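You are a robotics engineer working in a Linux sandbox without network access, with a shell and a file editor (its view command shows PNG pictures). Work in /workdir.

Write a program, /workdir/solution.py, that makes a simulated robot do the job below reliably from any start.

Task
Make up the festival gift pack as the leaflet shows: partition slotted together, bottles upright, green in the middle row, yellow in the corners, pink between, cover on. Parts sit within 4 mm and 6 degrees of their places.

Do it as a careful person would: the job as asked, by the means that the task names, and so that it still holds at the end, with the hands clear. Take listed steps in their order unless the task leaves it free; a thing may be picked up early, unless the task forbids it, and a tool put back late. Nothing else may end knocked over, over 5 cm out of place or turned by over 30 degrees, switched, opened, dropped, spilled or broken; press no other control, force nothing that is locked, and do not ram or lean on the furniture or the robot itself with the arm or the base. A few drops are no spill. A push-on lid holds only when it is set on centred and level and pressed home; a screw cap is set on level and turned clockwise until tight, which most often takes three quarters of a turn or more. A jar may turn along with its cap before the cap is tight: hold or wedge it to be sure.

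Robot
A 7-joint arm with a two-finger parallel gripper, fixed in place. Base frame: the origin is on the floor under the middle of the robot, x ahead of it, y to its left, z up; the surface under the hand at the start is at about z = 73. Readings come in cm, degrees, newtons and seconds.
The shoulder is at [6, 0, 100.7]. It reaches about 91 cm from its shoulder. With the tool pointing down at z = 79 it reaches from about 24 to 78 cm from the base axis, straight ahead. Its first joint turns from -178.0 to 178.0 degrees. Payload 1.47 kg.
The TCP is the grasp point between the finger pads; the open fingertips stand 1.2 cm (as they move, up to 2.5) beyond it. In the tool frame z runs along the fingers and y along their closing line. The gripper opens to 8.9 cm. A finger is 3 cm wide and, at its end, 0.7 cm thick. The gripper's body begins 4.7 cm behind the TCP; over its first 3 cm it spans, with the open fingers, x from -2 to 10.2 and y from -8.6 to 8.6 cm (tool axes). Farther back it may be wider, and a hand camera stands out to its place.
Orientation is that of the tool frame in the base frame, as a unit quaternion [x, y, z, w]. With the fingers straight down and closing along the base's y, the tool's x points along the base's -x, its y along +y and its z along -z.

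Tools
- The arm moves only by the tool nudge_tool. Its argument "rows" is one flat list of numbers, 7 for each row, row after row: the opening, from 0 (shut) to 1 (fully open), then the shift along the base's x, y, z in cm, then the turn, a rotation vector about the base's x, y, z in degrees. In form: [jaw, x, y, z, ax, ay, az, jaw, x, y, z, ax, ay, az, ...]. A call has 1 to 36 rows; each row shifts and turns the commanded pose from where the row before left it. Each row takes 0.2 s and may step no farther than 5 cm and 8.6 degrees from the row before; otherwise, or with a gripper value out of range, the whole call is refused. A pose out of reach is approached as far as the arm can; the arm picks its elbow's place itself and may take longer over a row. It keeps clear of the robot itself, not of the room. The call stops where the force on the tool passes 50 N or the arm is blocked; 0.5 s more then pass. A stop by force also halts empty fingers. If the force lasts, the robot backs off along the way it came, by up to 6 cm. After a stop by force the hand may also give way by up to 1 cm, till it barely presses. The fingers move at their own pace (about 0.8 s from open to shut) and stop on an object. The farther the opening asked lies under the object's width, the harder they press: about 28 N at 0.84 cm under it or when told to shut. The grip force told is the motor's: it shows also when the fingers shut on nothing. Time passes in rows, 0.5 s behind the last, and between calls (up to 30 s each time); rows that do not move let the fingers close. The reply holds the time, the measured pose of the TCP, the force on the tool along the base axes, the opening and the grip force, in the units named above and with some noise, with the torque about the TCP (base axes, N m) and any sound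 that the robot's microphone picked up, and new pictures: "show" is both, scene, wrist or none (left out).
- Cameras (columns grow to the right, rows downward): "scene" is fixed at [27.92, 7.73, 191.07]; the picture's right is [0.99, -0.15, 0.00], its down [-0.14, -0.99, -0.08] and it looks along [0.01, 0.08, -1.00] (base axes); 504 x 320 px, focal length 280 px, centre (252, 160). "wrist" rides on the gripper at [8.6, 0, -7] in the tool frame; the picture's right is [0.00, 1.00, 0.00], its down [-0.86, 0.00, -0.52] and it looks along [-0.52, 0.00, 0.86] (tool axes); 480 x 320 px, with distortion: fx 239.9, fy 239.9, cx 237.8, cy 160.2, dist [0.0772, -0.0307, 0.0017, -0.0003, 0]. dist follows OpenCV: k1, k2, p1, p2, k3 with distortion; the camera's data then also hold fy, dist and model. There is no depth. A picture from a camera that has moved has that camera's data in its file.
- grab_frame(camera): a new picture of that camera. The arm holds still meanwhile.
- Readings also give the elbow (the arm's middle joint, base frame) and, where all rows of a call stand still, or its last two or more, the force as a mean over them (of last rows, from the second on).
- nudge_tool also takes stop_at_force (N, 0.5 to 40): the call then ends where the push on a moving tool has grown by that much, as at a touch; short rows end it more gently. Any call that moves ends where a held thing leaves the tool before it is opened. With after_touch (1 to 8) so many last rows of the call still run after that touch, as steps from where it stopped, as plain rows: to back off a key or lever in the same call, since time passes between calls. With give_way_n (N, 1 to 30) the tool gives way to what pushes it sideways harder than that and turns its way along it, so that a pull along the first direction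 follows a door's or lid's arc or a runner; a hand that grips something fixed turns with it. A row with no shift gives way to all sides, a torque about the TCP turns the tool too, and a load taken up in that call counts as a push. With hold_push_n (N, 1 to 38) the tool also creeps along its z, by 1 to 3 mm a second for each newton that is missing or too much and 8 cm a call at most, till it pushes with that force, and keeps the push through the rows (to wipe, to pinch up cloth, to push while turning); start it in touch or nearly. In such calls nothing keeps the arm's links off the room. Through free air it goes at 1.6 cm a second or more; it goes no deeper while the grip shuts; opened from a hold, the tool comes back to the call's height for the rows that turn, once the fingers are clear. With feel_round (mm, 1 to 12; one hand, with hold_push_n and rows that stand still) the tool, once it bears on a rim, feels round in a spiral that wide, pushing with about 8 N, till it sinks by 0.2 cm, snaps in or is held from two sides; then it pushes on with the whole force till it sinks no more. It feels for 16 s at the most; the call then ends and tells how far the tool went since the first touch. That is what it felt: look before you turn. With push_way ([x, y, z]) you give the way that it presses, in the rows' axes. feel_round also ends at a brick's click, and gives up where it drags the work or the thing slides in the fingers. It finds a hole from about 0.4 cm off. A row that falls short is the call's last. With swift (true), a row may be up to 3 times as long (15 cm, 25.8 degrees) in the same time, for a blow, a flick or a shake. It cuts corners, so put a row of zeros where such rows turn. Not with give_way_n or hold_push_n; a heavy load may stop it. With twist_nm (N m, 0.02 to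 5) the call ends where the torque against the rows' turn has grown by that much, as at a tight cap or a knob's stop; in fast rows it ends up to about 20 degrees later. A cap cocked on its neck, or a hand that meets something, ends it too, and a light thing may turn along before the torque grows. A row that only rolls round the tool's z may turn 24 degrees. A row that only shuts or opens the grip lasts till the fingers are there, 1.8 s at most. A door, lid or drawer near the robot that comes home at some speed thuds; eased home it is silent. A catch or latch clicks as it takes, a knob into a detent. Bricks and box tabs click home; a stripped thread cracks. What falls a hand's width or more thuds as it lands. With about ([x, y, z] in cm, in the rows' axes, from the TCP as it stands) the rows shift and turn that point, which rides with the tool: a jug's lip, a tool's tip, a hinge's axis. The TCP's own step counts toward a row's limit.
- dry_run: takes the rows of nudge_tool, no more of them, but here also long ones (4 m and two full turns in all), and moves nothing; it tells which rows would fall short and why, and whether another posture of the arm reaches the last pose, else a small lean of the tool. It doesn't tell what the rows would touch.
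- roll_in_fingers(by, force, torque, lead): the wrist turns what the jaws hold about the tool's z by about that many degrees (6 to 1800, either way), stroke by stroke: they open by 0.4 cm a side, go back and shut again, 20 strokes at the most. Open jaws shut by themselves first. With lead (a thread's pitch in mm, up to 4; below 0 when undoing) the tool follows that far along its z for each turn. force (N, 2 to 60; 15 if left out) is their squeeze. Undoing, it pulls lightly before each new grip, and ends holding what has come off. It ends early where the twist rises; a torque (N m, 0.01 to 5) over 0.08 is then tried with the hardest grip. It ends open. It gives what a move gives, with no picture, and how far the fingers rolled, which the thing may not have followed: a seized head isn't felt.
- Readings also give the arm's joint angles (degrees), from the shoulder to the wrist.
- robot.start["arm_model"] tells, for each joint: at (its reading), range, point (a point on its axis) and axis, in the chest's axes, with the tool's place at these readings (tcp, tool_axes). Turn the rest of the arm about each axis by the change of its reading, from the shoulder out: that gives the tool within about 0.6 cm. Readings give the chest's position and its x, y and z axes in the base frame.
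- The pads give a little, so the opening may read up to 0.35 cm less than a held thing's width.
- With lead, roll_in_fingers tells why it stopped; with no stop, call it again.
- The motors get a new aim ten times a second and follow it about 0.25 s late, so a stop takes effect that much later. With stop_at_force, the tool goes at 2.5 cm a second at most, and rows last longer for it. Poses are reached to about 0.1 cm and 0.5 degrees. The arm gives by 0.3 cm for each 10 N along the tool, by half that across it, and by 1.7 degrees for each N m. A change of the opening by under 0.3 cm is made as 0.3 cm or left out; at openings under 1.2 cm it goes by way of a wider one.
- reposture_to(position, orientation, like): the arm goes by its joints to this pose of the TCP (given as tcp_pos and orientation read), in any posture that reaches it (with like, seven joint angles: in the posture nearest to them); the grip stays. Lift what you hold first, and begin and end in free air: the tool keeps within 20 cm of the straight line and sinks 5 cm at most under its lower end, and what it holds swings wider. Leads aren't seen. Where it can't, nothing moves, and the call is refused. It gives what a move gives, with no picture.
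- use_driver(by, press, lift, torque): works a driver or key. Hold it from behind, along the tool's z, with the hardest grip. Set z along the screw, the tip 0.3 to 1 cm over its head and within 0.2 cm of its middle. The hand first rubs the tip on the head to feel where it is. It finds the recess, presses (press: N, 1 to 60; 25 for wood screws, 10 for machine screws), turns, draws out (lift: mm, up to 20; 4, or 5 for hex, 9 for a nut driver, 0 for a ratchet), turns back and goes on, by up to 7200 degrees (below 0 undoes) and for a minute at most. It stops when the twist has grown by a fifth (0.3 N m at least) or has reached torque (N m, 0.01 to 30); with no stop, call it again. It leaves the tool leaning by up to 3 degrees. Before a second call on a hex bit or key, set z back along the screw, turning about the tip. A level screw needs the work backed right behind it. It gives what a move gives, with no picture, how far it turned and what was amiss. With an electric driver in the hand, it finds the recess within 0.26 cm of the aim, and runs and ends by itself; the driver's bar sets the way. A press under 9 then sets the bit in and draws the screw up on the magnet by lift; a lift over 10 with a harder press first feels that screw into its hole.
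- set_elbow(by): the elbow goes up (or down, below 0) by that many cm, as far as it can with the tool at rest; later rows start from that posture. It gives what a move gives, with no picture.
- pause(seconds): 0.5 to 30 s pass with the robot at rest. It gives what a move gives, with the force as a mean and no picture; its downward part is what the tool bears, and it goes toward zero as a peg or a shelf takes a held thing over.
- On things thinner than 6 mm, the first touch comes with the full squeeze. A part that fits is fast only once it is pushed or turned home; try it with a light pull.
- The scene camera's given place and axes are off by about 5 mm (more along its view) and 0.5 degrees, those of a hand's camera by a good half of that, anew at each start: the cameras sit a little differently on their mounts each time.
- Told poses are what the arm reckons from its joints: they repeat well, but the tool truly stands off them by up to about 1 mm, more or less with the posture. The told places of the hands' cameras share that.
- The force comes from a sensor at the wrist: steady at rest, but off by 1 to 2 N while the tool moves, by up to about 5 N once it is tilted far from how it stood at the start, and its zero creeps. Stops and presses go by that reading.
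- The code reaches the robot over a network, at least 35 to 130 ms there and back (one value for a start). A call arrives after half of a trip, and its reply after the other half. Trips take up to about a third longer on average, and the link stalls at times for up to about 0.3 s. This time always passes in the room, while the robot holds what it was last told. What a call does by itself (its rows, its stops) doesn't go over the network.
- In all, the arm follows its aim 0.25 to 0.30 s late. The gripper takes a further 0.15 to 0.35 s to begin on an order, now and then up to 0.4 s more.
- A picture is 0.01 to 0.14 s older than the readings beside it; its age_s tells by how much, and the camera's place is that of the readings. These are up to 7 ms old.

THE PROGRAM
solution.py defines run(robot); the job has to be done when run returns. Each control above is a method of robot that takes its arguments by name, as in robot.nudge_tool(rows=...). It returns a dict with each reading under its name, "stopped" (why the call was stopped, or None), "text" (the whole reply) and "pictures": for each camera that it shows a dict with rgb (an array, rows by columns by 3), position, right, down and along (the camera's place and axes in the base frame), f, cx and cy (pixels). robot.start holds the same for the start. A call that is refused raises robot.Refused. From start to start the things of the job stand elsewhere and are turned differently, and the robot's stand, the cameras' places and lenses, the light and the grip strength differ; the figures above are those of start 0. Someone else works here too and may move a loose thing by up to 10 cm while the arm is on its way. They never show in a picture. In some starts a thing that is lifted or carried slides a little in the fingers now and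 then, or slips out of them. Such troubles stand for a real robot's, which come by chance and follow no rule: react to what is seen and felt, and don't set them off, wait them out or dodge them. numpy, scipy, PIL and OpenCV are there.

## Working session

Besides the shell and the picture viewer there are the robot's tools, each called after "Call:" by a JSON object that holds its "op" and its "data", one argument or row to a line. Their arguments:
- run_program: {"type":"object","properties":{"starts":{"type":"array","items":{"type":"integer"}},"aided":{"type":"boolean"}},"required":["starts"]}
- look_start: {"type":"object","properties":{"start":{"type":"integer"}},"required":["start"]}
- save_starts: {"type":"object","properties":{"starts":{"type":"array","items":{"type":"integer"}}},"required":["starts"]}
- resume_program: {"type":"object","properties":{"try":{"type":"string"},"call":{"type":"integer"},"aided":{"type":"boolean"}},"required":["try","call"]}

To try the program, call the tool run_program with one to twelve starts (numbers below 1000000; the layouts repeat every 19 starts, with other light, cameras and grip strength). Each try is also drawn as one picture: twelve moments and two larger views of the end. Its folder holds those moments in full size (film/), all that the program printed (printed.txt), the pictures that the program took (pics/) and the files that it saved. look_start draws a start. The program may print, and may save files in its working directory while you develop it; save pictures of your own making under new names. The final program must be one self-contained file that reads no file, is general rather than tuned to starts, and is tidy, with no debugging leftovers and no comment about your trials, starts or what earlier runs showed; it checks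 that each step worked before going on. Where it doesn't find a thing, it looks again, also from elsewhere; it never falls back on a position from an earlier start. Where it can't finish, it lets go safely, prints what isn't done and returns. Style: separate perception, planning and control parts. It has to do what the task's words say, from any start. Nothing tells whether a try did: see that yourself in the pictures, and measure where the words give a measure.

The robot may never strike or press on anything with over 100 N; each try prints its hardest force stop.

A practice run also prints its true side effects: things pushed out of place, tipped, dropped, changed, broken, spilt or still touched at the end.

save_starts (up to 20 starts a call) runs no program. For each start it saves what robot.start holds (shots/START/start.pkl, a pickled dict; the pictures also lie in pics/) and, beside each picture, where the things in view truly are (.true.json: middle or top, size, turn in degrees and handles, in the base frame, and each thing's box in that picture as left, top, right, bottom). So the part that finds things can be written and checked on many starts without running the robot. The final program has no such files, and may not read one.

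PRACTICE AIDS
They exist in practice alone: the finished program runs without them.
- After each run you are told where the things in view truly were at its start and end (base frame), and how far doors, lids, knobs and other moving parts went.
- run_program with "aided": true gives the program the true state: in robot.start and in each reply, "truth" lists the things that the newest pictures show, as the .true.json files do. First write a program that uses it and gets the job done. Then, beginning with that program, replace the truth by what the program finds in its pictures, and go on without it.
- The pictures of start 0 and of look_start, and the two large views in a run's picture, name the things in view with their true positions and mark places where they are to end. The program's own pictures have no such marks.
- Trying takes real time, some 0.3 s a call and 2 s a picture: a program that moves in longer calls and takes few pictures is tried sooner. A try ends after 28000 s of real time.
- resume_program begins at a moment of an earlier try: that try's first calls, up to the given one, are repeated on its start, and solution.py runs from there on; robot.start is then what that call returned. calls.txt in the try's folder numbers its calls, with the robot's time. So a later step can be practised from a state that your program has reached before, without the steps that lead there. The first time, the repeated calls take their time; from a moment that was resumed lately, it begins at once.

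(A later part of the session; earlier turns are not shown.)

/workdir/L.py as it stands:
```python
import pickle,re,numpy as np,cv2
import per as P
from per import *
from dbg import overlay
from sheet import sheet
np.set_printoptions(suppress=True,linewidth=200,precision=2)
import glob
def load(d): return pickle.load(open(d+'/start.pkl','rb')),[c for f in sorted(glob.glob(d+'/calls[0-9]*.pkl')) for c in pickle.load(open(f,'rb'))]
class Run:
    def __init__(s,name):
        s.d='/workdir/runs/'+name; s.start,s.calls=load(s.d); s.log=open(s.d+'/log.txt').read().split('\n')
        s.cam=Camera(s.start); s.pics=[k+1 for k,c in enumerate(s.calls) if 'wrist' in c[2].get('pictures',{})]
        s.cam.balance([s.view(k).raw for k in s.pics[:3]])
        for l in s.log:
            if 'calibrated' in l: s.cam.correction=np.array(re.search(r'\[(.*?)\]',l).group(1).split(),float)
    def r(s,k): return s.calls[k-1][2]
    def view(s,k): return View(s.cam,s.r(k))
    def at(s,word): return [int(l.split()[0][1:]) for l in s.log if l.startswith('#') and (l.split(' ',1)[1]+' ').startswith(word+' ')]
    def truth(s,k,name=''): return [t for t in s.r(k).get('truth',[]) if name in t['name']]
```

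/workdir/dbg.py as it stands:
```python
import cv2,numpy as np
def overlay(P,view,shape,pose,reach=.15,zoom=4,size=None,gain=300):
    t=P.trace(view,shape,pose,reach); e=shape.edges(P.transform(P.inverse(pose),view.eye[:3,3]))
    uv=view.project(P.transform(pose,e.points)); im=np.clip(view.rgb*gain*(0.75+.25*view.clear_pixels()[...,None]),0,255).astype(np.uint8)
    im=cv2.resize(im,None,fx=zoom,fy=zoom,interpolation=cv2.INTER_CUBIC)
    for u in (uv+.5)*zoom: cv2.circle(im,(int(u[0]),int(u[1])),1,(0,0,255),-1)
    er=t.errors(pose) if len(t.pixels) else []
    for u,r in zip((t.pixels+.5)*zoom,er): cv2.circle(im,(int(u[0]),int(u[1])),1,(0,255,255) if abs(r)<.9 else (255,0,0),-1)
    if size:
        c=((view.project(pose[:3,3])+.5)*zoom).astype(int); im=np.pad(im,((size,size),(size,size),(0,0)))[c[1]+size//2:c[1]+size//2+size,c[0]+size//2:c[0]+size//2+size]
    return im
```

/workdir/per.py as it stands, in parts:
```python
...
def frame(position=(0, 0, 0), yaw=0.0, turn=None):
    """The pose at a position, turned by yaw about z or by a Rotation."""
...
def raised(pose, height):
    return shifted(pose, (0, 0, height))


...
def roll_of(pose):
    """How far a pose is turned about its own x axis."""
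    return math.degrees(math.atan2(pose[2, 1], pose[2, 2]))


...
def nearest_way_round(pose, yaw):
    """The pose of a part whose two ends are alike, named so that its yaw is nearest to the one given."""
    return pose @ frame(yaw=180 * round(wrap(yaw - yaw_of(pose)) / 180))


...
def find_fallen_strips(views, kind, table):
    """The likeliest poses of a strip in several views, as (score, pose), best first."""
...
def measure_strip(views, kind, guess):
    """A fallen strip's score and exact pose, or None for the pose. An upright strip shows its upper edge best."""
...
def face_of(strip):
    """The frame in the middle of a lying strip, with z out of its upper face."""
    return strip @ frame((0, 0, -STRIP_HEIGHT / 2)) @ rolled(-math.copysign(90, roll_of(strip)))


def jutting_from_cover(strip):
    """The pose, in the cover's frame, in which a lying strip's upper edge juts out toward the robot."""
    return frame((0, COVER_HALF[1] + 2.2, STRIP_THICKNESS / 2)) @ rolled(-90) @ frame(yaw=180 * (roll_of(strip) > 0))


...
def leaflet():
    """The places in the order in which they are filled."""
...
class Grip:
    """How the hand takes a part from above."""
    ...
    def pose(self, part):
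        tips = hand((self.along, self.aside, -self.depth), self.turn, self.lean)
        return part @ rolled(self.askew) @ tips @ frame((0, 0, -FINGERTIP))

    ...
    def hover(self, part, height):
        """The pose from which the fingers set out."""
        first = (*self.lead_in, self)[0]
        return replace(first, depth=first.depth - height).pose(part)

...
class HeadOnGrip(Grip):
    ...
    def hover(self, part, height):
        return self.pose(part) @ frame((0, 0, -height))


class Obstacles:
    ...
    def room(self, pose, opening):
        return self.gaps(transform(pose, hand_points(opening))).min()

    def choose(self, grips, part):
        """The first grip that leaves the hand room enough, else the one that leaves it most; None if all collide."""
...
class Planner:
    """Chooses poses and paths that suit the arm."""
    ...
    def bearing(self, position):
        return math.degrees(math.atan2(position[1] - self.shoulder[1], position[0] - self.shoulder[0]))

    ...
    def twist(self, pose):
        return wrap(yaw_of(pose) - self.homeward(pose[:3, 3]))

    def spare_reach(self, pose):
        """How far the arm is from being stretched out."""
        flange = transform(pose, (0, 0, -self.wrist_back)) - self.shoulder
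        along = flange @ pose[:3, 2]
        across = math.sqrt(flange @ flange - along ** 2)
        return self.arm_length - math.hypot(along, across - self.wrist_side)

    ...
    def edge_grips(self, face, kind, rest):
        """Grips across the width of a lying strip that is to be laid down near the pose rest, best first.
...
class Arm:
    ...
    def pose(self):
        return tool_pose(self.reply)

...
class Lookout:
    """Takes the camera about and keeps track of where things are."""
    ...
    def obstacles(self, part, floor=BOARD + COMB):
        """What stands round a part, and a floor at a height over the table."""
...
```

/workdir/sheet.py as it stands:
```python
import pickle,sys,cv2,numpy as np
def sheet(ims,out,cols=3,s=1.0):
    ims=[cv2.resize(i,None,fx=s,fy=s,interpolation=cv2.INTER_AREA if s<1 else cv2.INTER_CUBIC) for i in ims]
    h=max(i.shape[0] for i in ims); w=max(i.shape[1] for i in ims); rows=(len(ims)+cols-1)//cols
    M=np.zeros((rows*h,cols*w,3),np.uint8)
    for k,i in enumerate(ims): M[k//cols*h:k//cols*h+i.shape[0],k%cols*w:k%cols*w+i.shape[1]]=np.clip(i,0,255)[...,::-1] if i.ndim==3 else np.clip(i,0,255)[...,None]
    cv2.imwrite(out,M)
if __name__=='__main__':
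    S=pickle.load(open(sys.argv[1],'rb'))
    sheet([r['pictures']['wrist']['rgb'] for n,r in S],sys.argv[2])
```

Call:
{"op": "run_program", "data": {
  "starts": [1,14,5,10,2,3],
  "aided": true
}}

```text
start 1: the program ran to its end; ended at 1110 s after 433 calls; force stops 0; side effects: none; picture: runs/044_start1/film.png
truly, at the start (base frame, cm): gift pack base middle [30.6, 48.5, 76.0], turned -130.0 degrees; gift pack cover middle [13.9, 79.0, 79.5], turned -44.0 degrees; long partition strip middle [4.9, 69.5, 76.8], turned -44.0 degrees; long partition strip middle [6.5, 71.2, 76.8], turned -44.0 degrees; short partition strip middle [0.1, 64.5, 76.8], turned -44.0 degrees; short partition strip middle [1.7, 66.2, 76.8], turned -44.0 degrees; short partition strip middle [3.3, 67.9, 76.8], turned -44.0 degrees; mango sherbet bottle middle [45.9, 14.9, 80.0], turned 66.0 degrees; rose sherbet bottle middle [52.5, 8.5, 80.0], turned -124.0 degrees; rose sherbet bottle middle [56.8, 13.4, 80.0], turned 39.0 degrees; mango sherbet bottle middle [51.8, 19.7, 80.0], turned 48.0 degrees; khus sherbet bottle middle [40.9, 21.2, 80.0], turned 12.0 degrees; khus sherbet bottle middle [46.8, 25.9, 80.0], turned 57.0 degrees; khus sherbet bottle middle [52.8, 30.6, 80.0], turned 39.0 degrees; khus sherbet bottle middle [58.7, 35.4, 80.0], turned 21.0 degrees; mango sherbet bottle middle [57.8, 24.4, 80.0], turned 30.0 degrees
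truly, at the end (base frame, cm): gift pack base middle [30.6, 48.5, 76.0], turned -130.0 degrees; gift pack cover middle [30.5, 48.4, 83.7], turned -130.0 degrees; long partition strip middle [28.6, 50.2, 76.8], turned -130.0 degrees; long partition strip middle [32.6, 46.8, 76.8], turned -130.0 degrees; short partition strip middle [30.6, 48.5, 76.8], turned -40.0 degrees; short partition strip middle [34.0, 52.6, 76.8], turned -40.0 degrees; short partition strip middle [27.2, 44.4, 76.8], turned -40.0 degrees; mango sherbet bottle middle [29.5, 38.9, 80.0], turned 105.0 degrees; rose sherbet bottle middle [32.9, 42.9, 80.0], turned -77.0 degrees; rose sherbet bottle middle [24.8, 49.8, 80.0], turned 100.0 degrees; mango sherbet bottle middle [21.4, 45.8, 80.0], turned 102.0 degrees; khus sherbet bottle middle [25.3, 42.4, 80.0], turned 46.0 degrees; khus sherbet bottle middle [28.9, 46.3, 80.0], turned 89.0 degrees; khus sherbet bottle middle [32.3, 50.5, 80.0], turned 69.0 degrees; khus sherbet bottle middle [35.7, 54.5, 80.0], turned 49.0 degrees; mango sherbet bottle middle [31.5, 58.0, 80.0], turned 4.0 degrees
pink bottle: the part slipped out of the fingers
yellow bottle: the part slipped out of the fingers
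yellow bottle: the part slipped out of the fingers
The gift pack is made up.

start 14: the program ran to its end; ended at 1589 s after 625 calls; force stops 0; side effects: gift rose on the floor; picture: runs/044_start14/film.png
truly, at the start (base frame, cm): gift pack base middle [39.4, 47.6, 76.0], turned 153.0 degrees; gift pack cover middle [16.1, 77.6, 79.5], turned -48.0 degrees; long partition strip middle [6.4, 68.8, 76.8], turned -48.0 degrees; long partition strip middle [8.1, 70.3, 76.8], turned -48.0 degrees; short partition strip middle [1.3, 64.1, 76.8], turned -48.0 degrees; short partition strip middle [3.0, 65.7, 76.8], turned -48.0 degrees; short partition strip middle [4.7, 67.2, 76.8], turned -48.0 degrees; mango sherbet bottle middle [49.8, 14.3, 80.0], turned 70.0 degrees; rose sherbet bottle middle [56.0, 9.8, 80.0], turned -131.0 degrees; rose sherbet bottle middle [60.9, 13.7, 80.0], turned 43.0 degrees; mango sherbet bottle middle [55.4, 19.5, 80.0], turned 52.0 degrees; khus sherbet bottle middle [44.3, 20.1, 80.0], turned 16.0 degrees; khus sherbet bottle middle [49.9, 25.3, 80.0], turned 61.0 degrees; khus sherbet bottle middle [55.4, 30.5, 80.0], turned 43.0 degrees; khus sherbet bottle middle [60.9, 35.8, 80.0], turned 25.0 degrees; mango sherbet bottle middle [60.9, 24.7, 80.0], turned 34.0 degrees
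truly, at the end (base frame, cm): gift pack base middle [39.4, 47.6, 76.0], turned 153.0 degrees; gift pack cover middle [16.1, 77.5, 79.5], turned -48.0 degrees; long partition strip middle [40.6, 50.0, 76.8], turned 153.0 degrees; long partition strip middle [38.2, 45.3, 76.8], turned 153.0 degrees; short partition strip middle [39.3, 47.6, 76.8], turned -117.0 degrees; short partition strip middle [44.1, 45.2, 76.8], turned -117.0 degrees; short partition strip middle [34.6, 50.0, 76.8], turned -117.0 degrees; mango sherbet bottle middle [44.1, 39.3, 80.0], turned 96.0 degrees; rose sherbet bottle middle [64.6, -34.8, 2.2], turned -32.0 degrees; rose sherbet bottle middle [44.1, 51.1, 80.0], turned 83.0 degrees; mango sherbet bottle middle [48.9, 48.7, 80.0], turned 79.0 degrees; khus sherbet bottle middle [46.5, 44.0, 80.0], turned 36.0 degrees; khus sherbet bottle middle [32.3, 51.2, 80.0], turned 94.0 degrees; khus sherbet bottle middle [37.0, 48.8, 80.0], turned 70.0 degrees; khus sherbet bottle middle [41.7, 46.4, 80.0], turned 45.0 degrees; mango sherbet bottle middle [34.8, 56.0, 80.0], turned 73.0 degrees
pink bottle: the part slipped out of the fingers
yellow bottle: the part slipped out of the fingers
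yellow bottle: the part slipped out of the fingers
Stopped: not all of the bottles could be packed.
Not put in place: pink bottle, cover

start 5: the program ran to its end; ended at 2026 s after 787 calls; force stops 0; side effects: none; picture: runs/044_start5/film.png
truly, at the start (base frame, cm): gift pack base middle [43.1, 45.7, 76.0], turned -143.0 degrees; gift pack cover middle [23.2, 69.7, 79.5], turned -44.0 degrees; long partition strip middle [14.1, 60.4, 76.8], turned -44.0 degrees; long partition strip middle [15.7, 62.0, 76.8], turned -44.0 degrees; short partition strip middle [9.2, 55.5, 76.8], turned -44.0 degrees; short partition strip middle [10.9, 57.1, 76.8], turned -44.0 degrees; short partition strip middle [12.5, 58.7, 76.8], turned -44.0 degrees; mango sherbet bottle middle [53.0, 16.7, 80.0], turned 76.0 degrees; rose sherbet bottle middle [58.4, 9.9, 80.0], turned 126.0 degrees; rose sherbet bottle middle [64.0, 17.1, 80.0], turned 49.0 degrees; mango sherbet bottle middle [58.0, 22.4, 80.0], turned 58.0 degrees; khus sherbet bottle middle [47.0, 22.0, 80.0], turned 22.0 degrees; khus sherbet bottle middle [52.0, 27.7, 80.0], turned 67.0 degrees; khus sherbet bottle middle [57.0, 33.4, 80.0], turned 49.0 degrees; khus sherbet bottle middle [62.0, 39.1, 80.0], turned 31.0 degrees; mango sherbet bottle middle [63.0, 28.1, 80.0], turned 40.0 degrees
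truly, at the end (base frame, cm): gift pack base middle [43.1, 45.6, 76.0], turned -143.0 degrees; gift pack cover middle [23.3, 69.8, 79.5], turned -44.0 degrees; long partition strip middle [41.5, 47.8, 76.8], turned -143.0 degrees; long partition strip middle [44.7, 43.5, 76.8], turned -143.0 degrees; short partition strip middle [43.1, 45.6, 76.8], turned -53.0 degrees; short partition strip middle [47.4, 48.8, 76.8], turned -54.0 degrees; short partition strip middle [38.9, 42.5, 76.8], turned -54.0 degrees; mango sherbet bottle middle [53.0, 16.7, 80.0], turned 76.0 degrees; rose sherbet bottle middle [58.4, 10.0, 80.0], turned 128.0 degrees; rose sherbet bottle middle [37.9, 48.3, 80.0], turned 89.0 degrees; mango sherbet bottle middle [58.0, 22.4, 80.0], turned 58.0 degrees; khus sherbet bottle middle [49.4, 50.3, 80.0], turned 41.0 degrees; khus sherbet bottle middle [45.2, 47.3, 80.0], turned 87.0 degrees; khus sherbet bottle middle [40.9, 44.0, 80.0], turned 67.0 degrees; khus sherbet bottle middle [36.7, 40.9, 80.0], turned 50.0 degrees; mango sherbet bottle middle [63.0, 28.1, 80.0], turned 40.0 degrees
short strip: the part slipped out of the fingers
short strip: the part slipped out of the fingers
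green bottle: the part slipped out of the fingers
green bottle: the bottle is no longer where it was
pink bottle: the part slipped out of the fingers
pink bottle: the part slipped out of the fingers
pink bottle: something is in the way over the pack
pink bottle: something is in the way over the pack
pink bottle: something is in the way over the pack
pink bottle: something is in the way over the pack
pink bottle: something is in the way over the pack
pink bottle: something is in the way over the pack
pink bottle: something is in the way over the pack
pink bottle: something is in the way over the pack
pink bottle: something is in the way over the pack
Stopped: the pink bottle could not be put in its place.
Not put in place: pink bottle, pink bottle, yellow bottle, yellow bottle, yellow bottle, yellow bottle, cover

start 10: the program ran to its end; ended at 1015 s after 414 calls; force stops 0; side effects: none; picture: runs/044_start10/film.png
truly, at the start (base frame, cm): gift pack base middle [32.2, 34.4, 76.0], turned -51.0 degrees; gift pack cover middle [15.1, 64.0, 79.5], turned -42.0 degrees; long partition strip middle [6.4, 54.2, 76.8], turned -42.0 degrees; long partition strip middle [7.9, 55.9, 76.8], turned -42.0 degrees; short partition strip middle [1.8, 49.1, 76.8], turned -42.0 degrees; short partition strip middle [3.3, 50.8, 76.8], turned -42.0 degrees; short partition strip middle [4.8, 52.5, 76.8], turned -42.0 degrees; mango sherbet bottle middle [44.7, 3.4, 80.0], turned 157.0 degrees; rose sherbet bottle middle [51.3, -0.2, 80.0], turned 65.0 degrees; rose sherbet bottle middle [56.5, 5.3, 80.0], turned 47.0 degrees; mango sherbet bottle middle [50.6, 10.8, 80.0], turned 56.0 degrees; khus sherbet bottle middle [38.3, 10.7, 80.0],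 turned 43.0 degrees; khus sherbet bottle middle [44.8, 16.3, 80.0], turned 65.0 degrees; khus sherbet bottle middle [50.0, 21.8, 80.0], turned 47.0 degrees; khus sherbet bottle middle [55.2, 27.3, 80.0], turned 29.0 degrees; mango sherbet bottle middle [55.8, 16.3, 80.0], turned 38.0 degrees
truly, at the end (base frame, cm): gift pack base middle [32.2, 34.3, 76.0], turned -51.0 degrees; gift pack cover middle [32.2, 34.3, 83.7], turned -51.0 degrees; long partition strip middle [30.1, 32.7, 76.8], turned -51.0 degrees; short partition strip middle [35.5, 30.2, 76.8], turned -142.0 degrees; short partition strip middle [28.9, 38.5, 76.8], turned -141.0 degrees; mango sherbet bottle middle [33.1, 24.8, 80.0], turned -166.0 degrees; rose sherbet bottle middle [29.6, 28.8, 80.0], turned 115.0 degrees; rose sherbet bottle middle [38.0, 35.5, 80.0], turned 90.0 degrees; mango sherbet bottle middle [41.3, 31.3, 80.0], turned 86.0 degrees; khus sherbet bottle middle [37.2, 28.0, 80.0], turned 71.0 degrees; khus sherbet bottle middle [33.9, 32.3, 80.0], turned 92.0 degrees; khus sherbet bottle middle [30.5, 36.4, 80.0], turned 77.0 degrees; khus sherbet bottle middle [27.3, 40.5, 80.0], turned 62.0 degrees; mango sherbet bottle middle [31.4, 43.7, 80.0], turned 80.0 degrees; rose sherbet bottle middle [34.7, 39.7, 80.0], turned 72.0 degrees; rose sherbet bottle middle [26.4, 33.0, 80.0], turned 118.0 degrees
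green bottle: the part slipped out of the fingers
yellow bottle: the part slipped out of the fingers
The gift pack is made up.

start 2: the program ran to its end; ended at 1392 s after 537 calls; force stops 0; side effects: none; picture: runs/044_start2/film.png
truly, at the start (base frame, cm): gift pack base middle [45.7, -1.2, 76.0], turned -86.0 degrees; gift pack cover middle [53.4, 32.1, 79.5], turned -89.0 degrees; long partition strip middle [40.3, 32.0, 76.8], turned -89.0 degrees; long partition strip middle [42.6, 32.0, 76.8], turned -89.0 degrees; short partition strip middle [33.4, 31.9, 76.8], turned -89.0 degrees; short partition strip middle [35.7, 31.9, 76.8], turned -89.0 degrees; short partition strip middle [38.0, 31.9, 76.8], turned -89.0 degrees; mango sherbet bottle middle [33.8, -33.6, 80.0], turned 39.0 degrees; rose sherbet bottle middle [33.9, -43.0, 80.0], turned -175.0 degrees; rose sherbet bottle middle [42.9, -39.9, 80.0], turned 12.0 degrees; mango sherbet bottle middle [41.3, -32.1, 80.0], turned 21.0 degrees; khus sherbet bottle middle [32.2, -25.8, 80.0], turned -15.0 degrees; khus sherbet bottle middle [39.6, -24.2, 80.0], turned 30.0 degrees; khus sherbet bottle middle [47.1, -22.7, 80.0], turned 12.0 degrees; khus sherbet bottle middle [54.5, -21.1, 80.0], turned -6.0 degrees; mango sherbet bottle middle [48.7, -30.5, 80.0], turned 3.0 degrees
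truly, at the end (base frame, cm): gift pack base middle [45.7, -1.2, 76.0], turned -86.0 degrees; gift pack cover middle [45.6, -1.3, 83.7], turned -86.0 degrees; long partition strip middle [43.0, -1.4, 76.8], turned 95.0 degrees; short partition strip middle [46.1, -6.5, 76.8], turned -175.0 degrees; short partition strip middle [45.3, 4.1, 76.8], turned -175.0 degrees; mango sherbet bottle middle [41.0, -9.7, 80.0], turned 74.0 degrees; rose sherbet bottle middle [40.5, -4.3, 80.0], turned -124.0 degrees; rose sherbet bottle middle [51.2, -3.5, 80.0], turned 126.0 degrees; mango sherbet bottle middle [39.5, 6.3, 80.0], turned 159.0 degrees; khus sherbet bottle middle [46.3, -9.2, 80.0], turned 16.0 degrees; khus sherbet bottle middle [45.0, 6.7, 80.0], turned 74.0 degrees; khus sherbet bottle middle [45.4, 1.4, 80.0], turned 43.0 degrees; khus sherbet bottle middle [45.7, -3.9, 80.0], turned 12.0 degrees; mango sherbet bottle middle [50.3, 7.1, 80.0], turned 48.0 degrees; rose sherbet bottle middle [40.1, 1.1, 80.0], turned -147.0 degrees; rose sherbet bottle middle [50.8, 1.7, 80.0], turned 81.0 degrees
pink bottle: the part slipped out of the fingers
pink bottle: the part slipped out of the fingers
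pink bottle: the arm fell short of its aim
yellow bottle: the part slipped out of the fingers
The gift pack is made up.

start 3: the program ran to its end; ended at 260 s after 99 calls; force stops 0; side effects: none; picture: runs/044_start3/film.png
truly, at the start (base frame, cm): gift pack base middle [32.9, 51.5, 76.0], turned 107.0 degrees; gift pack cover middle [14.8, 80.3, 79.5], turned -39.0 degrees; long partition strip middle [6.6, 70.1, 76.8], turned -39.0 degrees; long partition strip middle [8.0, 71.9, 76.8], turned -39.0 degrees; short partition strip middle [2.3, 64.7, 76.8], turned -39.0 degrees; short partition strip middle [3.7, 66.5, 76.8], turned -39.0 degrees; short partition strip middle [5.2, 68.3, 76.8], turned -39.0 degrees; mango sherbet bottle middle [44.6, 20.2, 80.0], turned 20.0 degrees; rose sherbet bottle middle [50.6, 13.6, 80.0], turned 57.0 degrees; rose sherbet bottle middle [56.5, 18.4, 80.0], turned 39.0 degrees; mango sherbet bottle middle [51.4, 24.6, 80.0], turned 48.0 degrees; khus sherbet bottle middle [40.4, 26.0, 80.0], turned 12.0 degrees; khus sherbet bottle middle [46.3, 30.8, 80.0], turned 57.0 degrees; khus sherbet bottle middle [52.2, 35.6, 80.0], turned 39.0 degrees; khus sherbet bottle middle [56.5, 40.9, 80.0], turned -122.0 degrees; mango sherbet bottle middle [57.1, 31.4, 80.0], turned -140.0 degrees
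truly, at the end (base frame, cm): gift pack base middle [32.9, 51.5, 76.0], turned 107.0 degrees; gift pack cover middle [14.8, 80.3, 79.5], turned -39.0 degrees; long partition strip middle [19.0, 71.2, 82.9], turned -19.0 degrees; long partition strip middle [8.0, 71.8, 76.8], turned -39.0 degrees; short partition strip middle [2.3, 64.7, 76.8], turned -39.0 degrees; short partition strip middle [3.7, 66.4, 76.8], turned -39.0 degrees; short partition strip middle [5.1, 68.2, 76.8], turned -39.0 degrees; khus sherbet bottle middle [40.4, 26.0, 80.0], turned 12.0 degrees; khus sherbet bottle middle [46.3, 30.8, 80.0], turned 57.0 degrees; khus sherbet bottle middle [56.5, 40.9, 80.0], turned -122.0 degrees; rose sherbet bottle middle [62.3, 23.2, 80.0], turned 21.0 degrees; rose sherbet bottle middle [68.2, 28.0, 80.0], turned 66.0 degrees; mango sherbet bottle middle [63.2, 34.2, 80.0], turned 12.0 degrees; partition board middle [11.0, 75.6, 74.3], turned -39.0 degrees; leaflet middle [55.6, 75.2, 86.3], turned -55.0 degrees
long strip: the part slipped out of the fingers
long strip: the part slipped out of the fingers
Stopped: a strip has fallen where the fingers cannot get round it.
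Not put in place: long strip, long strip, short strip, short strip, short strip, green bottle, green bottle, green bottle, green bottle, pink bottle, pink bottle, pink bottle, pink bottle, yellow bottle, yellow bottle, yellow bottle, yellow bottle, cover
```

```bash
cd /workdir; echo === 3; sed -E 's/ +/ /g; s/np.float64//g' runs/044_start3/log.txt | cut -c1-230 | tail -32; echo === 5; grep -nE 'DROPPED|stray2|TRUTH|righting|laid|MISHAP|REFUS|thud|cells' runs/044_start5/log.txt | sed -E 's/ +/ /g; s/np.float64//g' | cut -c1-200 | head -48
```

```text
=== 3
#39 base [[32.9 51.45 79.1 ] yaw -73.0 tilt 0.0 sup 0.96 n 467 sd [0.01 0. 0. 0. 0. 0.04]]
#39 inspect long 0.31 [ 0. -0.01 0.38] 0.01
#42 cover [[14.79 80.27 82.99] yaw -38.8 tilt 0.0 sup 1.00 n 151 sd [0.01 0.01 0.04 0. 0. 0.04]]
#48 rack short [[ 2.25 64.69 79.77] yaw -38.7 tilt 0.3 sup 0.88 n 343 sd [0. 0. 0.01 0. 0.17 0.05]]
#48 rack short [[ 3.75 66.43 79.79] yaw -38.8 tilt 0.1 sup 0.99 n 382 sd [0. 0. 0.01 0. 0.16 0.05]]
#48 rack long [[ 7.9 71.96 79.77] yaw -38.8 tilt 0.2 sup 0.98 n 410 sd [0. 0. 0.01 0. 0.11 0.03]]
#48 rack short [[ 5.26 68.17 79.78] yaw -38.8 tilt 0.1 sup 1.00 n 379 sd [0. 0. 0.01 0. 0.16 0.05]]
#48 standing 2 short short long short
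#48 fallen ()
#55 fallen ((0.33 <[35.54 51.71 82.19] yaw -72.3 tilt 15.5>))
#62 measured 0.18 -1.73 [35.37 52.52 79.47] <[35.69 51.8 82.37] yaw -71.9 tilt 15.3> [[35.51 51.77 82.26] yaw -72.1 tilt 15.2 sup 0.96 n 434 sd [0. 0. 0.01 0. 0.09 0.04]]
#62 ends [[35.52 51.75 82.25] yaw -72.1 tilt 15.2 sup 0.41 n 434 sd [0.01 0. 0. 0. 0. 0. ]] 0.03
#62 raising <[35.51 51.77 82.26] yaw -72.1 tilt 15.2> -1.78 lean 24 depth 1.70 askew 0.00 along 0.00 0.95
#67 resync 0.17
#67 gripped 0.29 [ 0.71 -0.11 0.78]
#71 laid [-0.03 0.08 -0.16] 0.31 (68.70 44.30 9.00 70.40 19.00 57.00 -75.70)
#74 gripped 0.29 [ 0.73 -0.02 0.94]
 #75 t=200.5 [17.6, 69.24, 94.63] gap 0.0 stop=stopped in row 6: the held thing left the tool; the commande []
#75 MISHAP the part slipped out of the fingers
#79 base [[32.92 51.45 79.1 ] yaw -73.0 tilt 0.0 sup 1.00 n 457 sd [0.01 0. 0. 0. 0. 0.03]]
#79 inspect long 0.06 [0. 0.01 0.2 ] 0.16
#83 base [[32.91 51.44 79.1 ] yaw -73.0 tilt 0.0 sup 0.99 n 478 sd [0.01 0. 0. 0. 0. 0.03]]
#83 inspect long 0.09 [-0. -0.01 0.02] 0.23
#86 cover [[14.8 80.26 82.94] yaw -38.8 tilt 0.0 sup 0.75 n 128 sd [0.01 0.01 0.05 0. 0. 0.05]]
#92 rack short [[ 2.25 64.7 79.79] yaw -38.8 tilt 0.2 sup 0.88 n 342 sd [0. 0. 0.01 0. 0.17 0.05]]
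#92 rack short [[ 3.76 66.43 79.81] yaw -38.8 tilt 0.0 sup 0.99 n 377 sd [0. 0. 0.01 0. 0.16 0.05]]
#92 rack short [[ 5.19 68.23 79.82] yaw -38.8 tilt 0.0 sup 1.00 n 385 sd [0. 0. 0.01 0. 0.15 0.05]]
#92 rack long [[ 7.9 71.96 79.81] yaw -38.8 tilt 0.1 sup 0.93 n 382 sd [0. 0. 0.01 0. 0.11 0.03]]
#92 standing 2 short short short long
#92 fallen ((0.66 <[20.1 74.03 82.83] yaw 149.4 tilt 88.3>) (0.66 <[20.11 74.05 82.81] yaw 153.7 tilt 88.2>) (0.65 <[20.14 74.07 82.8 ] yaw -21.4 tilt 89.1>) (0.41 <[15.08 75.73 82.77] yaw -11.1 tilt 87.4>) (0.39 <[18.11 68.43 83.
#99 measured 0.65 -94.75 [19.06 71.22 82.92] <[20.04 74.04 82.67] yaw 156.1 tilt 85.2> [[20.02 73.98 83.02] yaw 175.2 tilt 85.3 sup 0.40 n 170 sd [0. 0.04 0.02 0. 0.17 0.38]]
#99 SLIDE None None
=== 5
36:#90 MISHAP the part slipped out of the fingers
51:#119 MISHAP the part slipped out of the fingers
86:#194 cells 1 0 ((0 [-0.01 -0.01 -0.02]))
93:#210 cells 2 1 ((0 [-0.02 -0.02 -0. ]) (1 [ 0.07 0. -0.01]))
100:#226 cells 2 2 ((0 [-0.04 -0.03 0.06]) (2 [ 0.01 -0.04 0.01]))
104:#232 MISHAP the part slipped out of the fingers
106:#236 cells 3 3 ((2 [ 0. -0.04 0.01]) (1 [0.05 0.01 0.03]) (0 [-0.02 -0.02 0.03]))
108:#239 cells 2 3 ((0 [-0.01 -0.02 0.02]) (1 [ 0.06 -0. 0.01]))
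111:#246 MISHAP the bottle is no longer where it was
113:#250 cells 3 3 ((0 [-0.05 -0.02 -0.05]) (2 [-0.03 -0.05 -0.05]) (1 [ 0.04 0. -0.01]))
115:#253 cells 2 3 ((0 [ 0. -0.02 0.05]) (1 [ 0.07 -0.01 0.06]))
122:#269 cells 4 3 ((2 [-0.03 -0.05 -0.05]) (0 [-0.04 -0.02 -0.02]) (1 [ 0.05 -0.01 0.02]) (3 [-0.1 0. 0.05]))
125: #276 t=648.4 [45.1, 44.69, 101.38] gap 3.41 stop= ['heard: thud']
126:#277 DROPPED 11 (45.13 44.67 101.37)
127:#277 MISHAP the part slipped out of the fingers
129:#280 cells 3 4 ((1 [0.01 0.05 0.1 ]) (0 [-0.04 0. 0.09]) (2 [ 0.03 -0.01 0.11]))
131:#283 cells 3 4 ((0 [-0.03 -0.01 -0.03]) (2 [ 0.01 -0.04 -0.02]) (1 [ 0.04 0.03 -0.02]))
139:#305 stray2 pink 0.98 [44.1 39.68 81.83] <[39.22 35.88 81.41] yaw 41.3 tilt 86.2>
146:#321 cells 4 4 ((0 [-0.02 -0. 0.06]) (1 [0.02 0.05 0.12]) (2 [ 0.02 -0.02 0.1 ]) (4 [ 0.13 -0.05 -0.02]))
154:#343 stray2 pink 0.97 [44.14 39.69 81.86] <[39.26 35.89 81.39] yaw 41.9 tilt 85.6>
161:#359 cells 6 5 ((1 [0.04 0.06 0.07]) (3 [-0.13 0.05 0.08]) (0 [-0.02 0.01 0.04]) (2 [ 0. -0.04 -0.01]) (4 [ 0.11 -0.05 -0.04]) (5 [ 0.05 0.07 -0.03]))
169:#381 stray2 pink 0.97 [44.12 39.69 81.84] <[39.26 35.87 81.48] yaw 40.1 tilt 86.7>
172: #387 t=952.3 [58.44, 10.0, 100.27] gap 3.41 stop= ['heard: thud']
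173:#388 DROPPED 7 (58.44 10.00 100.27)
174:#388 MISHAP the part slipped out of the fingers
176:#391 cells 5 6 ((1 [0.06 0.04 0.04]) (2 [ 0.01 -0.02 0.02]) (0 [-0.01 -0.01 0.03]) (4 [ 0.13 -0.05 0.01]) (5 [0.05 0.07 0.03]))
178:#394 cells 5 6 ((1 [0.05 0.03 0.03]) (0 [-0.01 -0.01 0.01]) (2 [ 0.01 -0.03 0.01]) (4 [ 0.12 -0.06 0.01]) (5 [0.06 0.06 0.02]))
186:#416 stray2 pink 0.98 [44.1 39.7 81.74] <[39.25 35.85 81.52] yaw 39.6 tilt 88.0>
190:#425 MISHAP something is in the way over the pack
192:#434 cells 5 6 ((1 [ 0.09 0.07 -0.07]) (2 [ 0. 0. -0.08]) (0 [ 0. 0.02 -0.1 ]) (4 [ 0.15 0. -0.11]) (5 [ 0.09 0.13 -0.1 ]))
194:#437 cells 5 6 ((1 [0.05 0.03 0. ]) (2 [ 0. -0.03 -0. ]) (0 [-0.01 -0.02 0.01]) (4 [ 0.13 -0.05 -0.01]) (5 [0.06 0.07 0.01]))
202:#459 stray2 pink 0.98 [44.15 39.73 81.79] <[39.27 35.92 81.42] yaw 39.8 tilt 86.6>
206:#468 MISHAP something is in the way over the pack
208:#478 cells 5 6 ((1 [0.07 0.06 0. ]) (2 [ 0.01 -0.01 -0. ]) (0 [-0.01 0.01 -0.01]) (4 [ 0.13 -0.04 -0. ]) (5 [0.06 0.08 0.01]))
210:#481 cells 5 6 ((1 [0.05 0.03 0.03]) (0 [-0.01 -0.01 0.02]) (2 [ 0.01 -0.03 0. ]) (4 [ 0.13 -0.05 -0.01]) (5 [0.06 0.07 0. ]))
218:#503 stray2 pink 0.98 [44.16 39.71 81.82] <[39.3 35.87 81.45] yaw 41.3 tilt 86.6>
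222:#512 MISHAP something is in the way over the pack
224:#522 cells 5 6 ((1 [0.05 0.04 0.03]) (2 [ 0.01 -0.02 0.02]) (0 [-0.01 -0. 0. ]) (5 [0.05 0.07 0.02]) (4 [ 0.12 -0.05 0. ]))
226:#525 cells 5 6 ((1 [ 0.05 0.03 -0.01]) (2 [ 0. -0.03 -0.01]) (0 [-0.01 -0.01 -0.02]) (4 [ 0.12 -0.05 -0.03]) (5 [ 0.07 0.07 -0.02]))
234:#547 stray2 pink 0.98 [44.23 39.77 81.82] <[39.36 35.96 81.46] yaw 39.8 tilt 86.7>
238:#556 MISHAP something is in the way over the pack
240:#566 cells 5 6 ((1 [ 0.08 0.06 -0.04]) (2 [ 0. -0. -0.03]) (0 [-0. 0.01 -0.06]) (4 [ 0.15 -0.01 -0.07]) (5 [ 0.09 0.11 -0.07]))
242:#569 cells 5 6 ((1 [0.05 0.04 0.02]) (0 [-0.01 -0.01 -0. ]) (2 [ 0. -0.02 0. ]) (4 [ 0.12 -0.05 -0.01]) (5 [ 0.07 0.08 -0.01]))
250:#591 stray2 pink 0.98 [44.2 39.75 81.77] <[39.36 35.89 81.56] yaw 39.6 tilt 88.0>
254:#600 MISHAP something is in the way over the pack
256:#610 cells 5 6 ((1 [ 0.07 0.05 -0.01]) (2 [-0. -0.01 -0.02]) (0 [-0.01 0. -0.03]) (4 [ 0.13 -0.03 -0.04]) (5 [ 0.07 0.1 -0.03]))
258:#613 cells 5 6 ((1 [ 0.07 0.05 -0.06]) (2 [-0. -0.01 -0.09]) (0 [-0.01 0. -0.07]) (4 [ 0.13 -0.01 -0.12]) (5 [ 0.09 0.11 -0.1 ]))
266:#635 stray2 pink 0.97 [44.3 39.8 81.83] <[39.45 35.95 81.43] yaw 41.7 tilt 86.3>
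```

```bash
cd /workdir && python show.py 044_start3 93-99 3 1.0; cat src/b_stray.py
```

```text
# =============================================================================
# Perception: finding a strip that has fallen, whichever way it lies
# =============================================================================
class Patches:
    """A view's colours, and how much each of its pixels looks like the stuff that is sought."""

    def __init__(self, view, stuff):
        image = cv2.GaussianBlur(view.rgb, (0, 0), 0.7)
        self.view, self.eye = view, view.eye[:3, 3]
        self.layers = np.dstack([np.log(image + 0.03), stuff(image), view.clear_pixels()]).astype(np.float32)

    def at(self, points):
        """The colour at each point of a table of points, how like the stuff it is, and whether it is in sight."""
        parts = np.array_split(self.view.project(points).astype(np.float32), len(points) // 30000 + 1)
        values = np.vstack([cv2.remap(self.layers, uv, None, cv2.INTER_LINEAR) for uv in parts])
        return values[..., :3], values[..., 3] * values[..., 4], values[..., 4]


def polish(scores, pose, depth, spread, margins):
    """The best pose near a guess, by a random search about a point at a depth in the part that narrows down."""
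    middle, random = frame((0, 0, -depth)), np.random.default_rng(0)
    mean, spread = np.zeros(6), np.diag(spread) ** 2
    for margin in np.linspace(*margins, 8):
        moves = random.multivariate_normal(mean, spread, 250)
        best = moves[np.argsort(scores(pose @ middle @ small_moves(moves) @ inverse(middle), margin))[-20:]]
        mean, spread = best.mean(0), 0.3 * spread + 0.8 * np.cov(best.T)
    return pose @ middle @ small_move(mean) @ inverse(middle)


def likeness(colour, other, scale=0.4):
    return 1 / (1 + ((colour - other) ** 2).sum(-1) / scale ** 2)


def like_card(image):
    red, green, blue = np.moveaxis(cv2.blur(image, (3, 3)) + 0.01, -1, 0)
    return np.clip(1.8 - np.hypot((green / red - 0.865) / 0.04, (blue / red - 0.67) / 0.09), 0, 1)


class CardMap(Patches):
    """Where a view shows the strips' card."""

    def __init__(self, view):
        super().__init__(view, like_card)

    def borders(self, inside, outside, own=None):
        """For pairs of points, how clearly the first is on card, of a strip's own colour, and the second off it."""
        (colour, card, _), (other, _, seen) = self.at(inside), self.at(outside)
        return card * seen * (1 - likeness(colour, other, 0.15)) * (1 if own is None else likeness(colour, own))

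    def segments(self):
        """The straight edges beside card, as pairs of lines of sight."""
        red, _, blue, _, _ = np.moveaxis(self.layers, -1, 0)
        images = [np.clip(image, 0, 255).astype(np.uint8) for image in (255 + 110 * red, 50 + 300 * (red - blue))]
        ends = np.vstack([cv2.createLineSegmentDetector().detect(image)[0] for image in images]).reshape(-1, 2, 2)
        near = cv2.dilate(self.layers[..., 3], np.ones((5, 5), np.uint8)) * self.layers[..., 4]
        return self.view.rays(ends[(np.linalg.norm(ends[:, 0] - ends[:, 1], axis=1) > 16) & (sample(near, ends.mean(1)) > 0.5)])


def line_scores(maps, lines):
    """How well the views bear out that card ends at each of some lines in space."""
    along = lines[:, 1] - lines[:, 0]
    points = lines[:, :1] + np.linspace(0.1, 0.9, 6)[:, None] * along[:, None]
    scores = []
    for seen in maps:
        aside = 0.15 * normalised(np.cross(along, lines[:, 0] - seen.eye))[:, None]
        scores.append(np.max([seen.borders(points - side * aside, points + side * aside).mean(1) for side in (1, -1)], 0))
    return np.sort(scores, 0)[1:].mean(0)


def card_lines(maps, table):
    """The straight edges of card over the table, as pairs of points."""
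    segments = [seen.segments() for seen in maps]
    planes = np.vstack([np.c_[np.cross(rays[:, 0], rays[:, 1]), -np.cross(rays[:, 0], rays[:, 1]) @ seen.eye]
                        for seen, rays in zip(maps, segments)])
    best = []
    for seen, rays in ((seen, rays) for seen, own in zip(maps, segments) for rays in own):
        lines = seen.eye - (planes @ np.r_[seen.eye, 1] / (rays @ planes[:, :3].T + 1e-12)).T[..., None] * rays
        along = lines[:, 1] - lines[:, 0]
        length = np.linalg.norm(along, axis=1)
        lines = lines[(np.abs(lines[..., 2] - table - 6) < 6.5).all(1) & (length < 21.5) & (np.abs(along[:, 2]) < 0.6 * length)]
        if len(lines):
            scores = line_scores(maps, lines)
            best.append((scores.max() * np.linalg.norm(rays[0] - rays[1]) ** 0.5, lines[scores.argmax()]))
    kept = []
    for _, line in sorted(best, key=lambda entry: -entry[0]):
        if all(np.linalg.norm(np.cross(line - a, normalised(b - a)), axis=1).max() > 0.45 for a, b in kept):
            kept.append(line)
    return kept[:80]


def strips_along(line, kind, table):
    """All poses of a strip over the table that have the line on one of their long edges."""
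    along = normalised(line[1] - line[0])
    across = normalised(np.cross([0, 0, 1], along))
    pose = frame(line.mean(0), turn=Rotation.from_matrix(np.column_stack([along, across, np.cross(along, across)])))
    room = max(0.0, STRIP_LENGTH[kind] - np.linalg.norm(line[1] - line[0])) / 2 + 0.3
    moves = small_moves(np.array([(x, 0, 0, roll, 0, 0) for x in np.arange(-room, room, 0.35) for roll in range(-120, 121, 12)]))
    poses = np.vstack([pose @ moves, pose @ moves @ frame((0, 0, STRIP_HEIGHT))])
    return poses[np.minimum(poses[:, 2, 3], poses[:, 2, 3] - STRIP_HEIGHT * poses[:, 2, 2]) > table - 0.5]


def face_outline(kind):
    """Points round a strip's face with their outward normals, as groups: top, bottom, ends and slots."""
    half, slots = STRIP_LENGTH[kind] / 2, STRIP_SLOTS[kind]
    xs = [x for x in np.linspace(0.8 - half, half - 0.8, 10) if all(abs(x - slot) > 0.6 for slot, _ in slots)]
    groups = [[((x, 0, 3 * side), (0, 0, side)) for x in xs] for side in (1, -1)]
    groups.append([((side * half, 0, z), (side, 0, 0)) for side in (1, -1) for z in (-2, -0.7, 0.7, 2)])
    groups.append([((x - side * 0.23, 0, z + dz), (side, 0, 0)) for x, z in slots for side in (1, -1) for dz in (-0.9, 0, 0.9)])
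    return [(np.array(group)[:, 0] - [0, 0, STRIP_HEIGHT / 2], np.array(group)[:, 1]) for group in groups]


def strip_scores(maps, kind, poses, margin):
    """How well the views bear out each pose: a plain face of card that ends within a margin of the outline."""
    axes, scores = poses[:, :3, :3].transpose(0, 2, 1), []
    outline = face_outline(kind)
    within = np.vstack([outline[0][0] - [0, 0, depth] for depth in (0.7, 2.0, 3.3)])
    for seen in maps:
        facing = np.sign(((seen.eye - poses[:, :3, 3]) * axes[:, 1]).sum(1, keepdims=True))
        face = (poses[:, :3, 3] + facing * axes[:, 1] * STRIP_THICKNESS / 2)[:, None]
        colour, card, _ = seen.at(face + within @ axes)
        own = np.median(colour, 1, keepdims=True)
        groups = [seen.borders(*(face + (points + side * margin * normals) @ axes for side in (-1, 1)), own).mean(1)
                  for points, normals in outline]
        scores.append(np.sqrt(groups).mean(0) ** 2 * (card * likeness(colour, own)).mean(1))
    return np.sort(scores, 0)[-3:].mean(0)


def polish_strip(maps, kind, pose):
    """The best pose of a strip near a guess, as (score, pose)."""
    scores = functools.partial(strip_scores, maps, kind)
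    pose = polish(scores, pose, STRIP_HEIGHT / 2, (0.4, 0.4, 0.4, 10, 2.5, 2.5), (0.35, 0.18))
    return scores(pose[None], 0.25)[0], pose


def find_fallen_strips(views, kind, table):
    """The likeliest poses of a strip in several views, as (score, pose), best first."""
    maps = [CardMap(view) for view in views]
    candidates = []
    for line in card_lines(maps, table):
        poses = strips_along(line, kind, table)
        if len(poses):
            scores = strip_scores(maps, kind, poses, 0.3)
            candidates += [(scores[k], poses[k]) for k in scores.argsort()[-50:]]
    if not candidates:
        return []
    (scores, poses), found = map(np.array, zip(*candidates)), []
    middles = poses[:, :3, 3] - poses[:, :3, 2] * STRIP_HEIGHT / 2
    for _ in range(10):
        best = scores.argmax()
        found.append(polish_strip(maps, kind, poses[best]))
        scores[(np.linalg.norm(middles - middles[best], axis=1) < 1.5) & (poses[:, :3, 2] @ poses[best, :3, 2] > 0.8)] = 0
    return sorted(found, key=lambda entry: -entry[0])


def measure_strip(views, kind, guess):
    """A fallen strip's score and exact pose, or None for the pose. An upright strip shows its upper edge best."""
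    score, pose = polish_strip([CardMap(view) for view in views], kind, guess)
    edge = fit(views, StripShape(kind), pose, (0, 0.2, 0.3, 0, 1, 1), (0.3, 0.15))
    note('measured', score, roll_of(pose), transform(pose, (0, 0, -3)), pose, edge)
    if abs(roll_of(pose)) < 60 and edge.holds(0.4 if score > 0.4 else 0.55) and score > 0.15:
        ends = fit(views, StripShape(kind), edge.pose, (0.3, 0, 0, 0, 0, 0), (0.3, 0.15))
        note('ends', ends, (inverse(edge.pose) @ ends.pose)[0, 3])
        return score, ends.pose if ends.holds() else edge.pose
    return score, pose if score > 0.4 else None


def sort_rack(views, rack):
    """The strips that stand properly in the rack and those that stand askew, each as (kind, pose)."""
    standing, askew = [], []
    for kind, pose in find_strips(views[0], rack, (6, 6), 6):
        found = fit(views, StripShape(kind), pose, (0, 0.3, 0.5, 0, 2, 2), (0.5, 0.3, 0.15))
        note('rack', kind, found)
        level = abs(found.pose[2, 3] - rack[2, 3]) < 0.35 and tilt_of(found.pose) < 2.0
        (standing if found.holds() and level else askew).append((kind, found.pose))
    return standing, askew


def is_another(score, pose, known):
    """Whether a strip is none of those known: no long edge of it lies on an upper edge of theirs, or it clearly leans."""
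    if score > 0.45 and abs(roll_of(pose)) > 15:
        return True
    edges = [[(x, 0, z) for x in (-6, 6)] for z in (0, -STRIP_HEIGHT)]
    return not any((np.linalg.norm(transform(inverse(other) @ pose, edges)[..., 1:], axis=2) < 0.5).all(1).any() for other in known)
```

View /workdir/v/a.png

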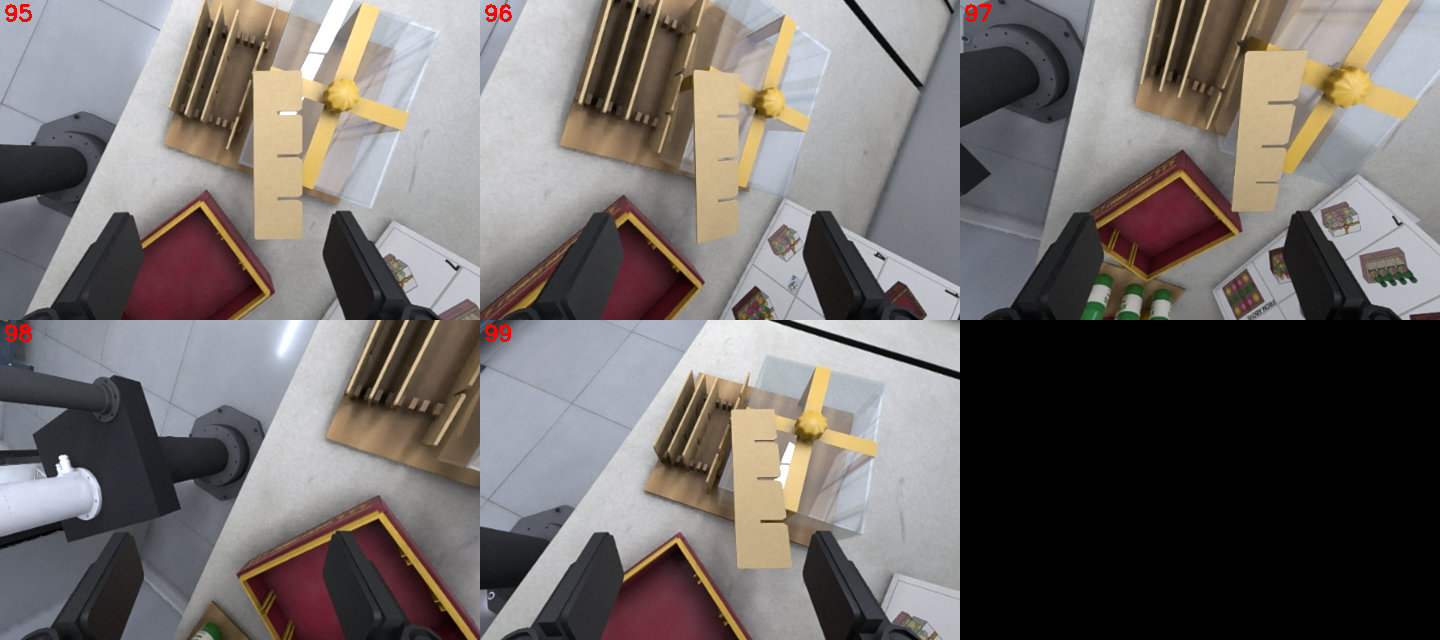

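```bash
cd /workdir && cat > t82.py <<'E'
from L import *
class FakeArm: pass
R=Run('044_start3')
pl=Planner(R.start,R.cam)
arm=FakeArm(); arm.camera=R.cam; arm.planner=pl
places=leaflet(); lo=Lookout(arm,places)
lo.base=frame([32.9,51.45,79.1],-73); lo.table=73.1
lo.cover=frame([14.8,80.26,82.94],-38.8); lo.cover=nearest_way_round(lo.cover, pl.bearing(lo.cover[:3,3])+90)
lo.rack=frame([5.2,68.2,79.8],-38.8)
lo.racked=[('short',frame([2.25,64.7,79.8],-38.8)),('long',frame([7.9,71.96,79.8],-38.8))]
views=[R.view(k) for k in range(95,100)]
g=find_fallen_strips([R.view(k) for k in range(88,93)],'long',lo.table)
score,part=measure_strip(views,'long',g[0][1])
print(score,part,roll_of(part))
face=face_of(part); print(face, roll_of(face))
grips=list(pl.edge_grips(face,'long',face_of(lo.cover@jutting_from_cover(part))))
print(len(grips))
ob=lo.obstacles(part,floor=-9)
for g in grips[:12]: print(g.turn,g.lean,g.along,g.askew,g.depth,ob.room(g.pose(face),g.opening))
print(max(ob.room(g.pose(face),g.opening) for g in grips))
print(ob.choose(grips,face))
print([ (round(pl.spare_reach(Grip(0,l,0.1,6.9,a).hover(face,10)),1),round(pl.spare_reach(raised(Grip(0,l,0.1,6.9,a).pose(face),7.5)),1)) for l in (-24,0,24) for a in (-8,0,8)])
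E
python t82.py
```

```text
0.64538175 [[-0.94  0.04  0.33 20.04]
 [ 0.33  0.08  0.94 74.04]
 [ 0.01  1.   -0.09 82.67]
 [ 0.    0.    0.    1.  ]] 94.8863961042861
[[-0.94 -0.33  0.04 19.06]
 [ 0.33 -0.94  0.08 71.21]
 [ 0.01  0.09  1.   82.92]
 [ 0.    0.    0.    1.  ]] 4.886396104286129
0Traceback (most recent call last):
  File "/workdir/t82.py", line 20, in <module>
    print(max(ob.room(g.pose(face),g.opening) for g in grips))
          ~~~^^^^^^^^^^^^^^^^^^^^^^^^^^^^^^^^^^^^^^^^^^^^^^^^
ValueError: max() iterable argument is empty
```

```bash
cd /workdir && sed -i '/^print(max/d' t82.py && python t82.py | tail -2; cat >> t82.py <<'E'
for turn in (0,180):
  for l in (-24,0,24):
    for a in (-9,0,9):
        g=Grip(turn,l,0.1,6.9,a); print(turn,l,a,[round(pl.spare_reach(g.hover(face,h)),1) for h in (0,3,6,10)], round(pl.twist(g.pose(face))))
E
python t82.py | tail -18; python - <<'E'
from L import *
R=Run('044_start3'); print(R.start['arm_model']['range'], R.start['chest position'])
E
```

```text
None
[(np.float64(-4.7), np.float64(-3.3)), (np.float64(-4.2), np.float64(-2.8)), (np.float64(-4.5), np.float64(-3.1)), (np.float64(-5.1), np.float64(-3.6)), (np.float64(-5.8), np.float64(-4.4)), (np.float64(-7.3), np.float64(-5.9)), (np.float64(-5.6), np.float64(-4.3)), (np.float64(-7.6), np.float64(-6.2)), (np.float64(-10.2), np.float64(-8.9))]
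0 -24 -9 [np.float64(-2.2), np.float64(-2.9), np.float64(-3.6), np.float64(-4.9)] -91
0 -24 0 [np.float64(-1.6), np.float64(-2.2), np.float64(-3.0), np.float64(-4.2)] -98
0 -24 9 [np.float64(-2.0), np.float64(-2.7), np.float64(-3.4), np.float64(-4.6)] -105
0 0 -9 [np.float64(-2.1), np.float64(-2.9), np.float64(-3.7), np.float64(-5.1)] -92
0 0 0 [np.float64(-2.9), np.float64(-3.6), np.float64(-4.5), np.float64(-5.8)] -99
0 0 9 [np.float64(-4.7), np.float64(-5.4), np.float64(-6.2), np.float64(-7.5)] -106
0 24 -9 [np.float64(-2.8), np.float64(-3.5), np.float64(-4.2), np.float64(-5.4)] -92
0 24 0 [np.float64(-5.0), np.float64(-5.6), np.float64(-6.4), np.float64(-7.6)] -99
0 24 9 [np.float64(-8.1), np.float64(-8.7), np.float64(-9.4), np.float64(-10.6)] -106
180 -24 -9 [np.float64(-2.8), np.float64(-3.5), np.float64(-4.2), np.float64(-5.4)] 88
180 -24 0 [np.float64(-5.0), np.float64(-5.6), np.float64(-6.4), np.float64(-7.6)] 81
180 -24 9 [np.float64(-8.1), np.float64(-8.7), np.float64(-9.4), np.float64(-10.6)] 74
180 0 -9 [np.float64(-2.1), np.float64(-2.9), np.float64(-3.7), np.float64(-5.1)] 88
180 0 0 [np.float64(-2.9), np.float64(-3.6), np.float64(-4.5), np.float64(-5.8)] 81
180 0 9 [np.float64(-4.7), np.float64(-5.4), np.float64(-6.2), np.float64(-7.5)] 74
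180 24 -9 [np.float64(-2.2), np.float64(-2.9), np.float64(-3.6), np.float64(-4.9)] 89
180 24 0 [np.float64(-1.6), np.float64(-2.2), np.float64(-3.0), np.float64(-4.2)] 82
180 24 9 [np.float64(-2.0), np.float64(-2.7), np.float64(-3.4), np.float64(-4.6)] 75
[[-175.0, 175.0], [-116.0, 118.0], [-175.0, 175.0], [-3.0, 181.0], [-175.0, 175.0], [-95.0, 178.0], [-175.0, 175.0]] [0.01, 0.01, 100.71]
```

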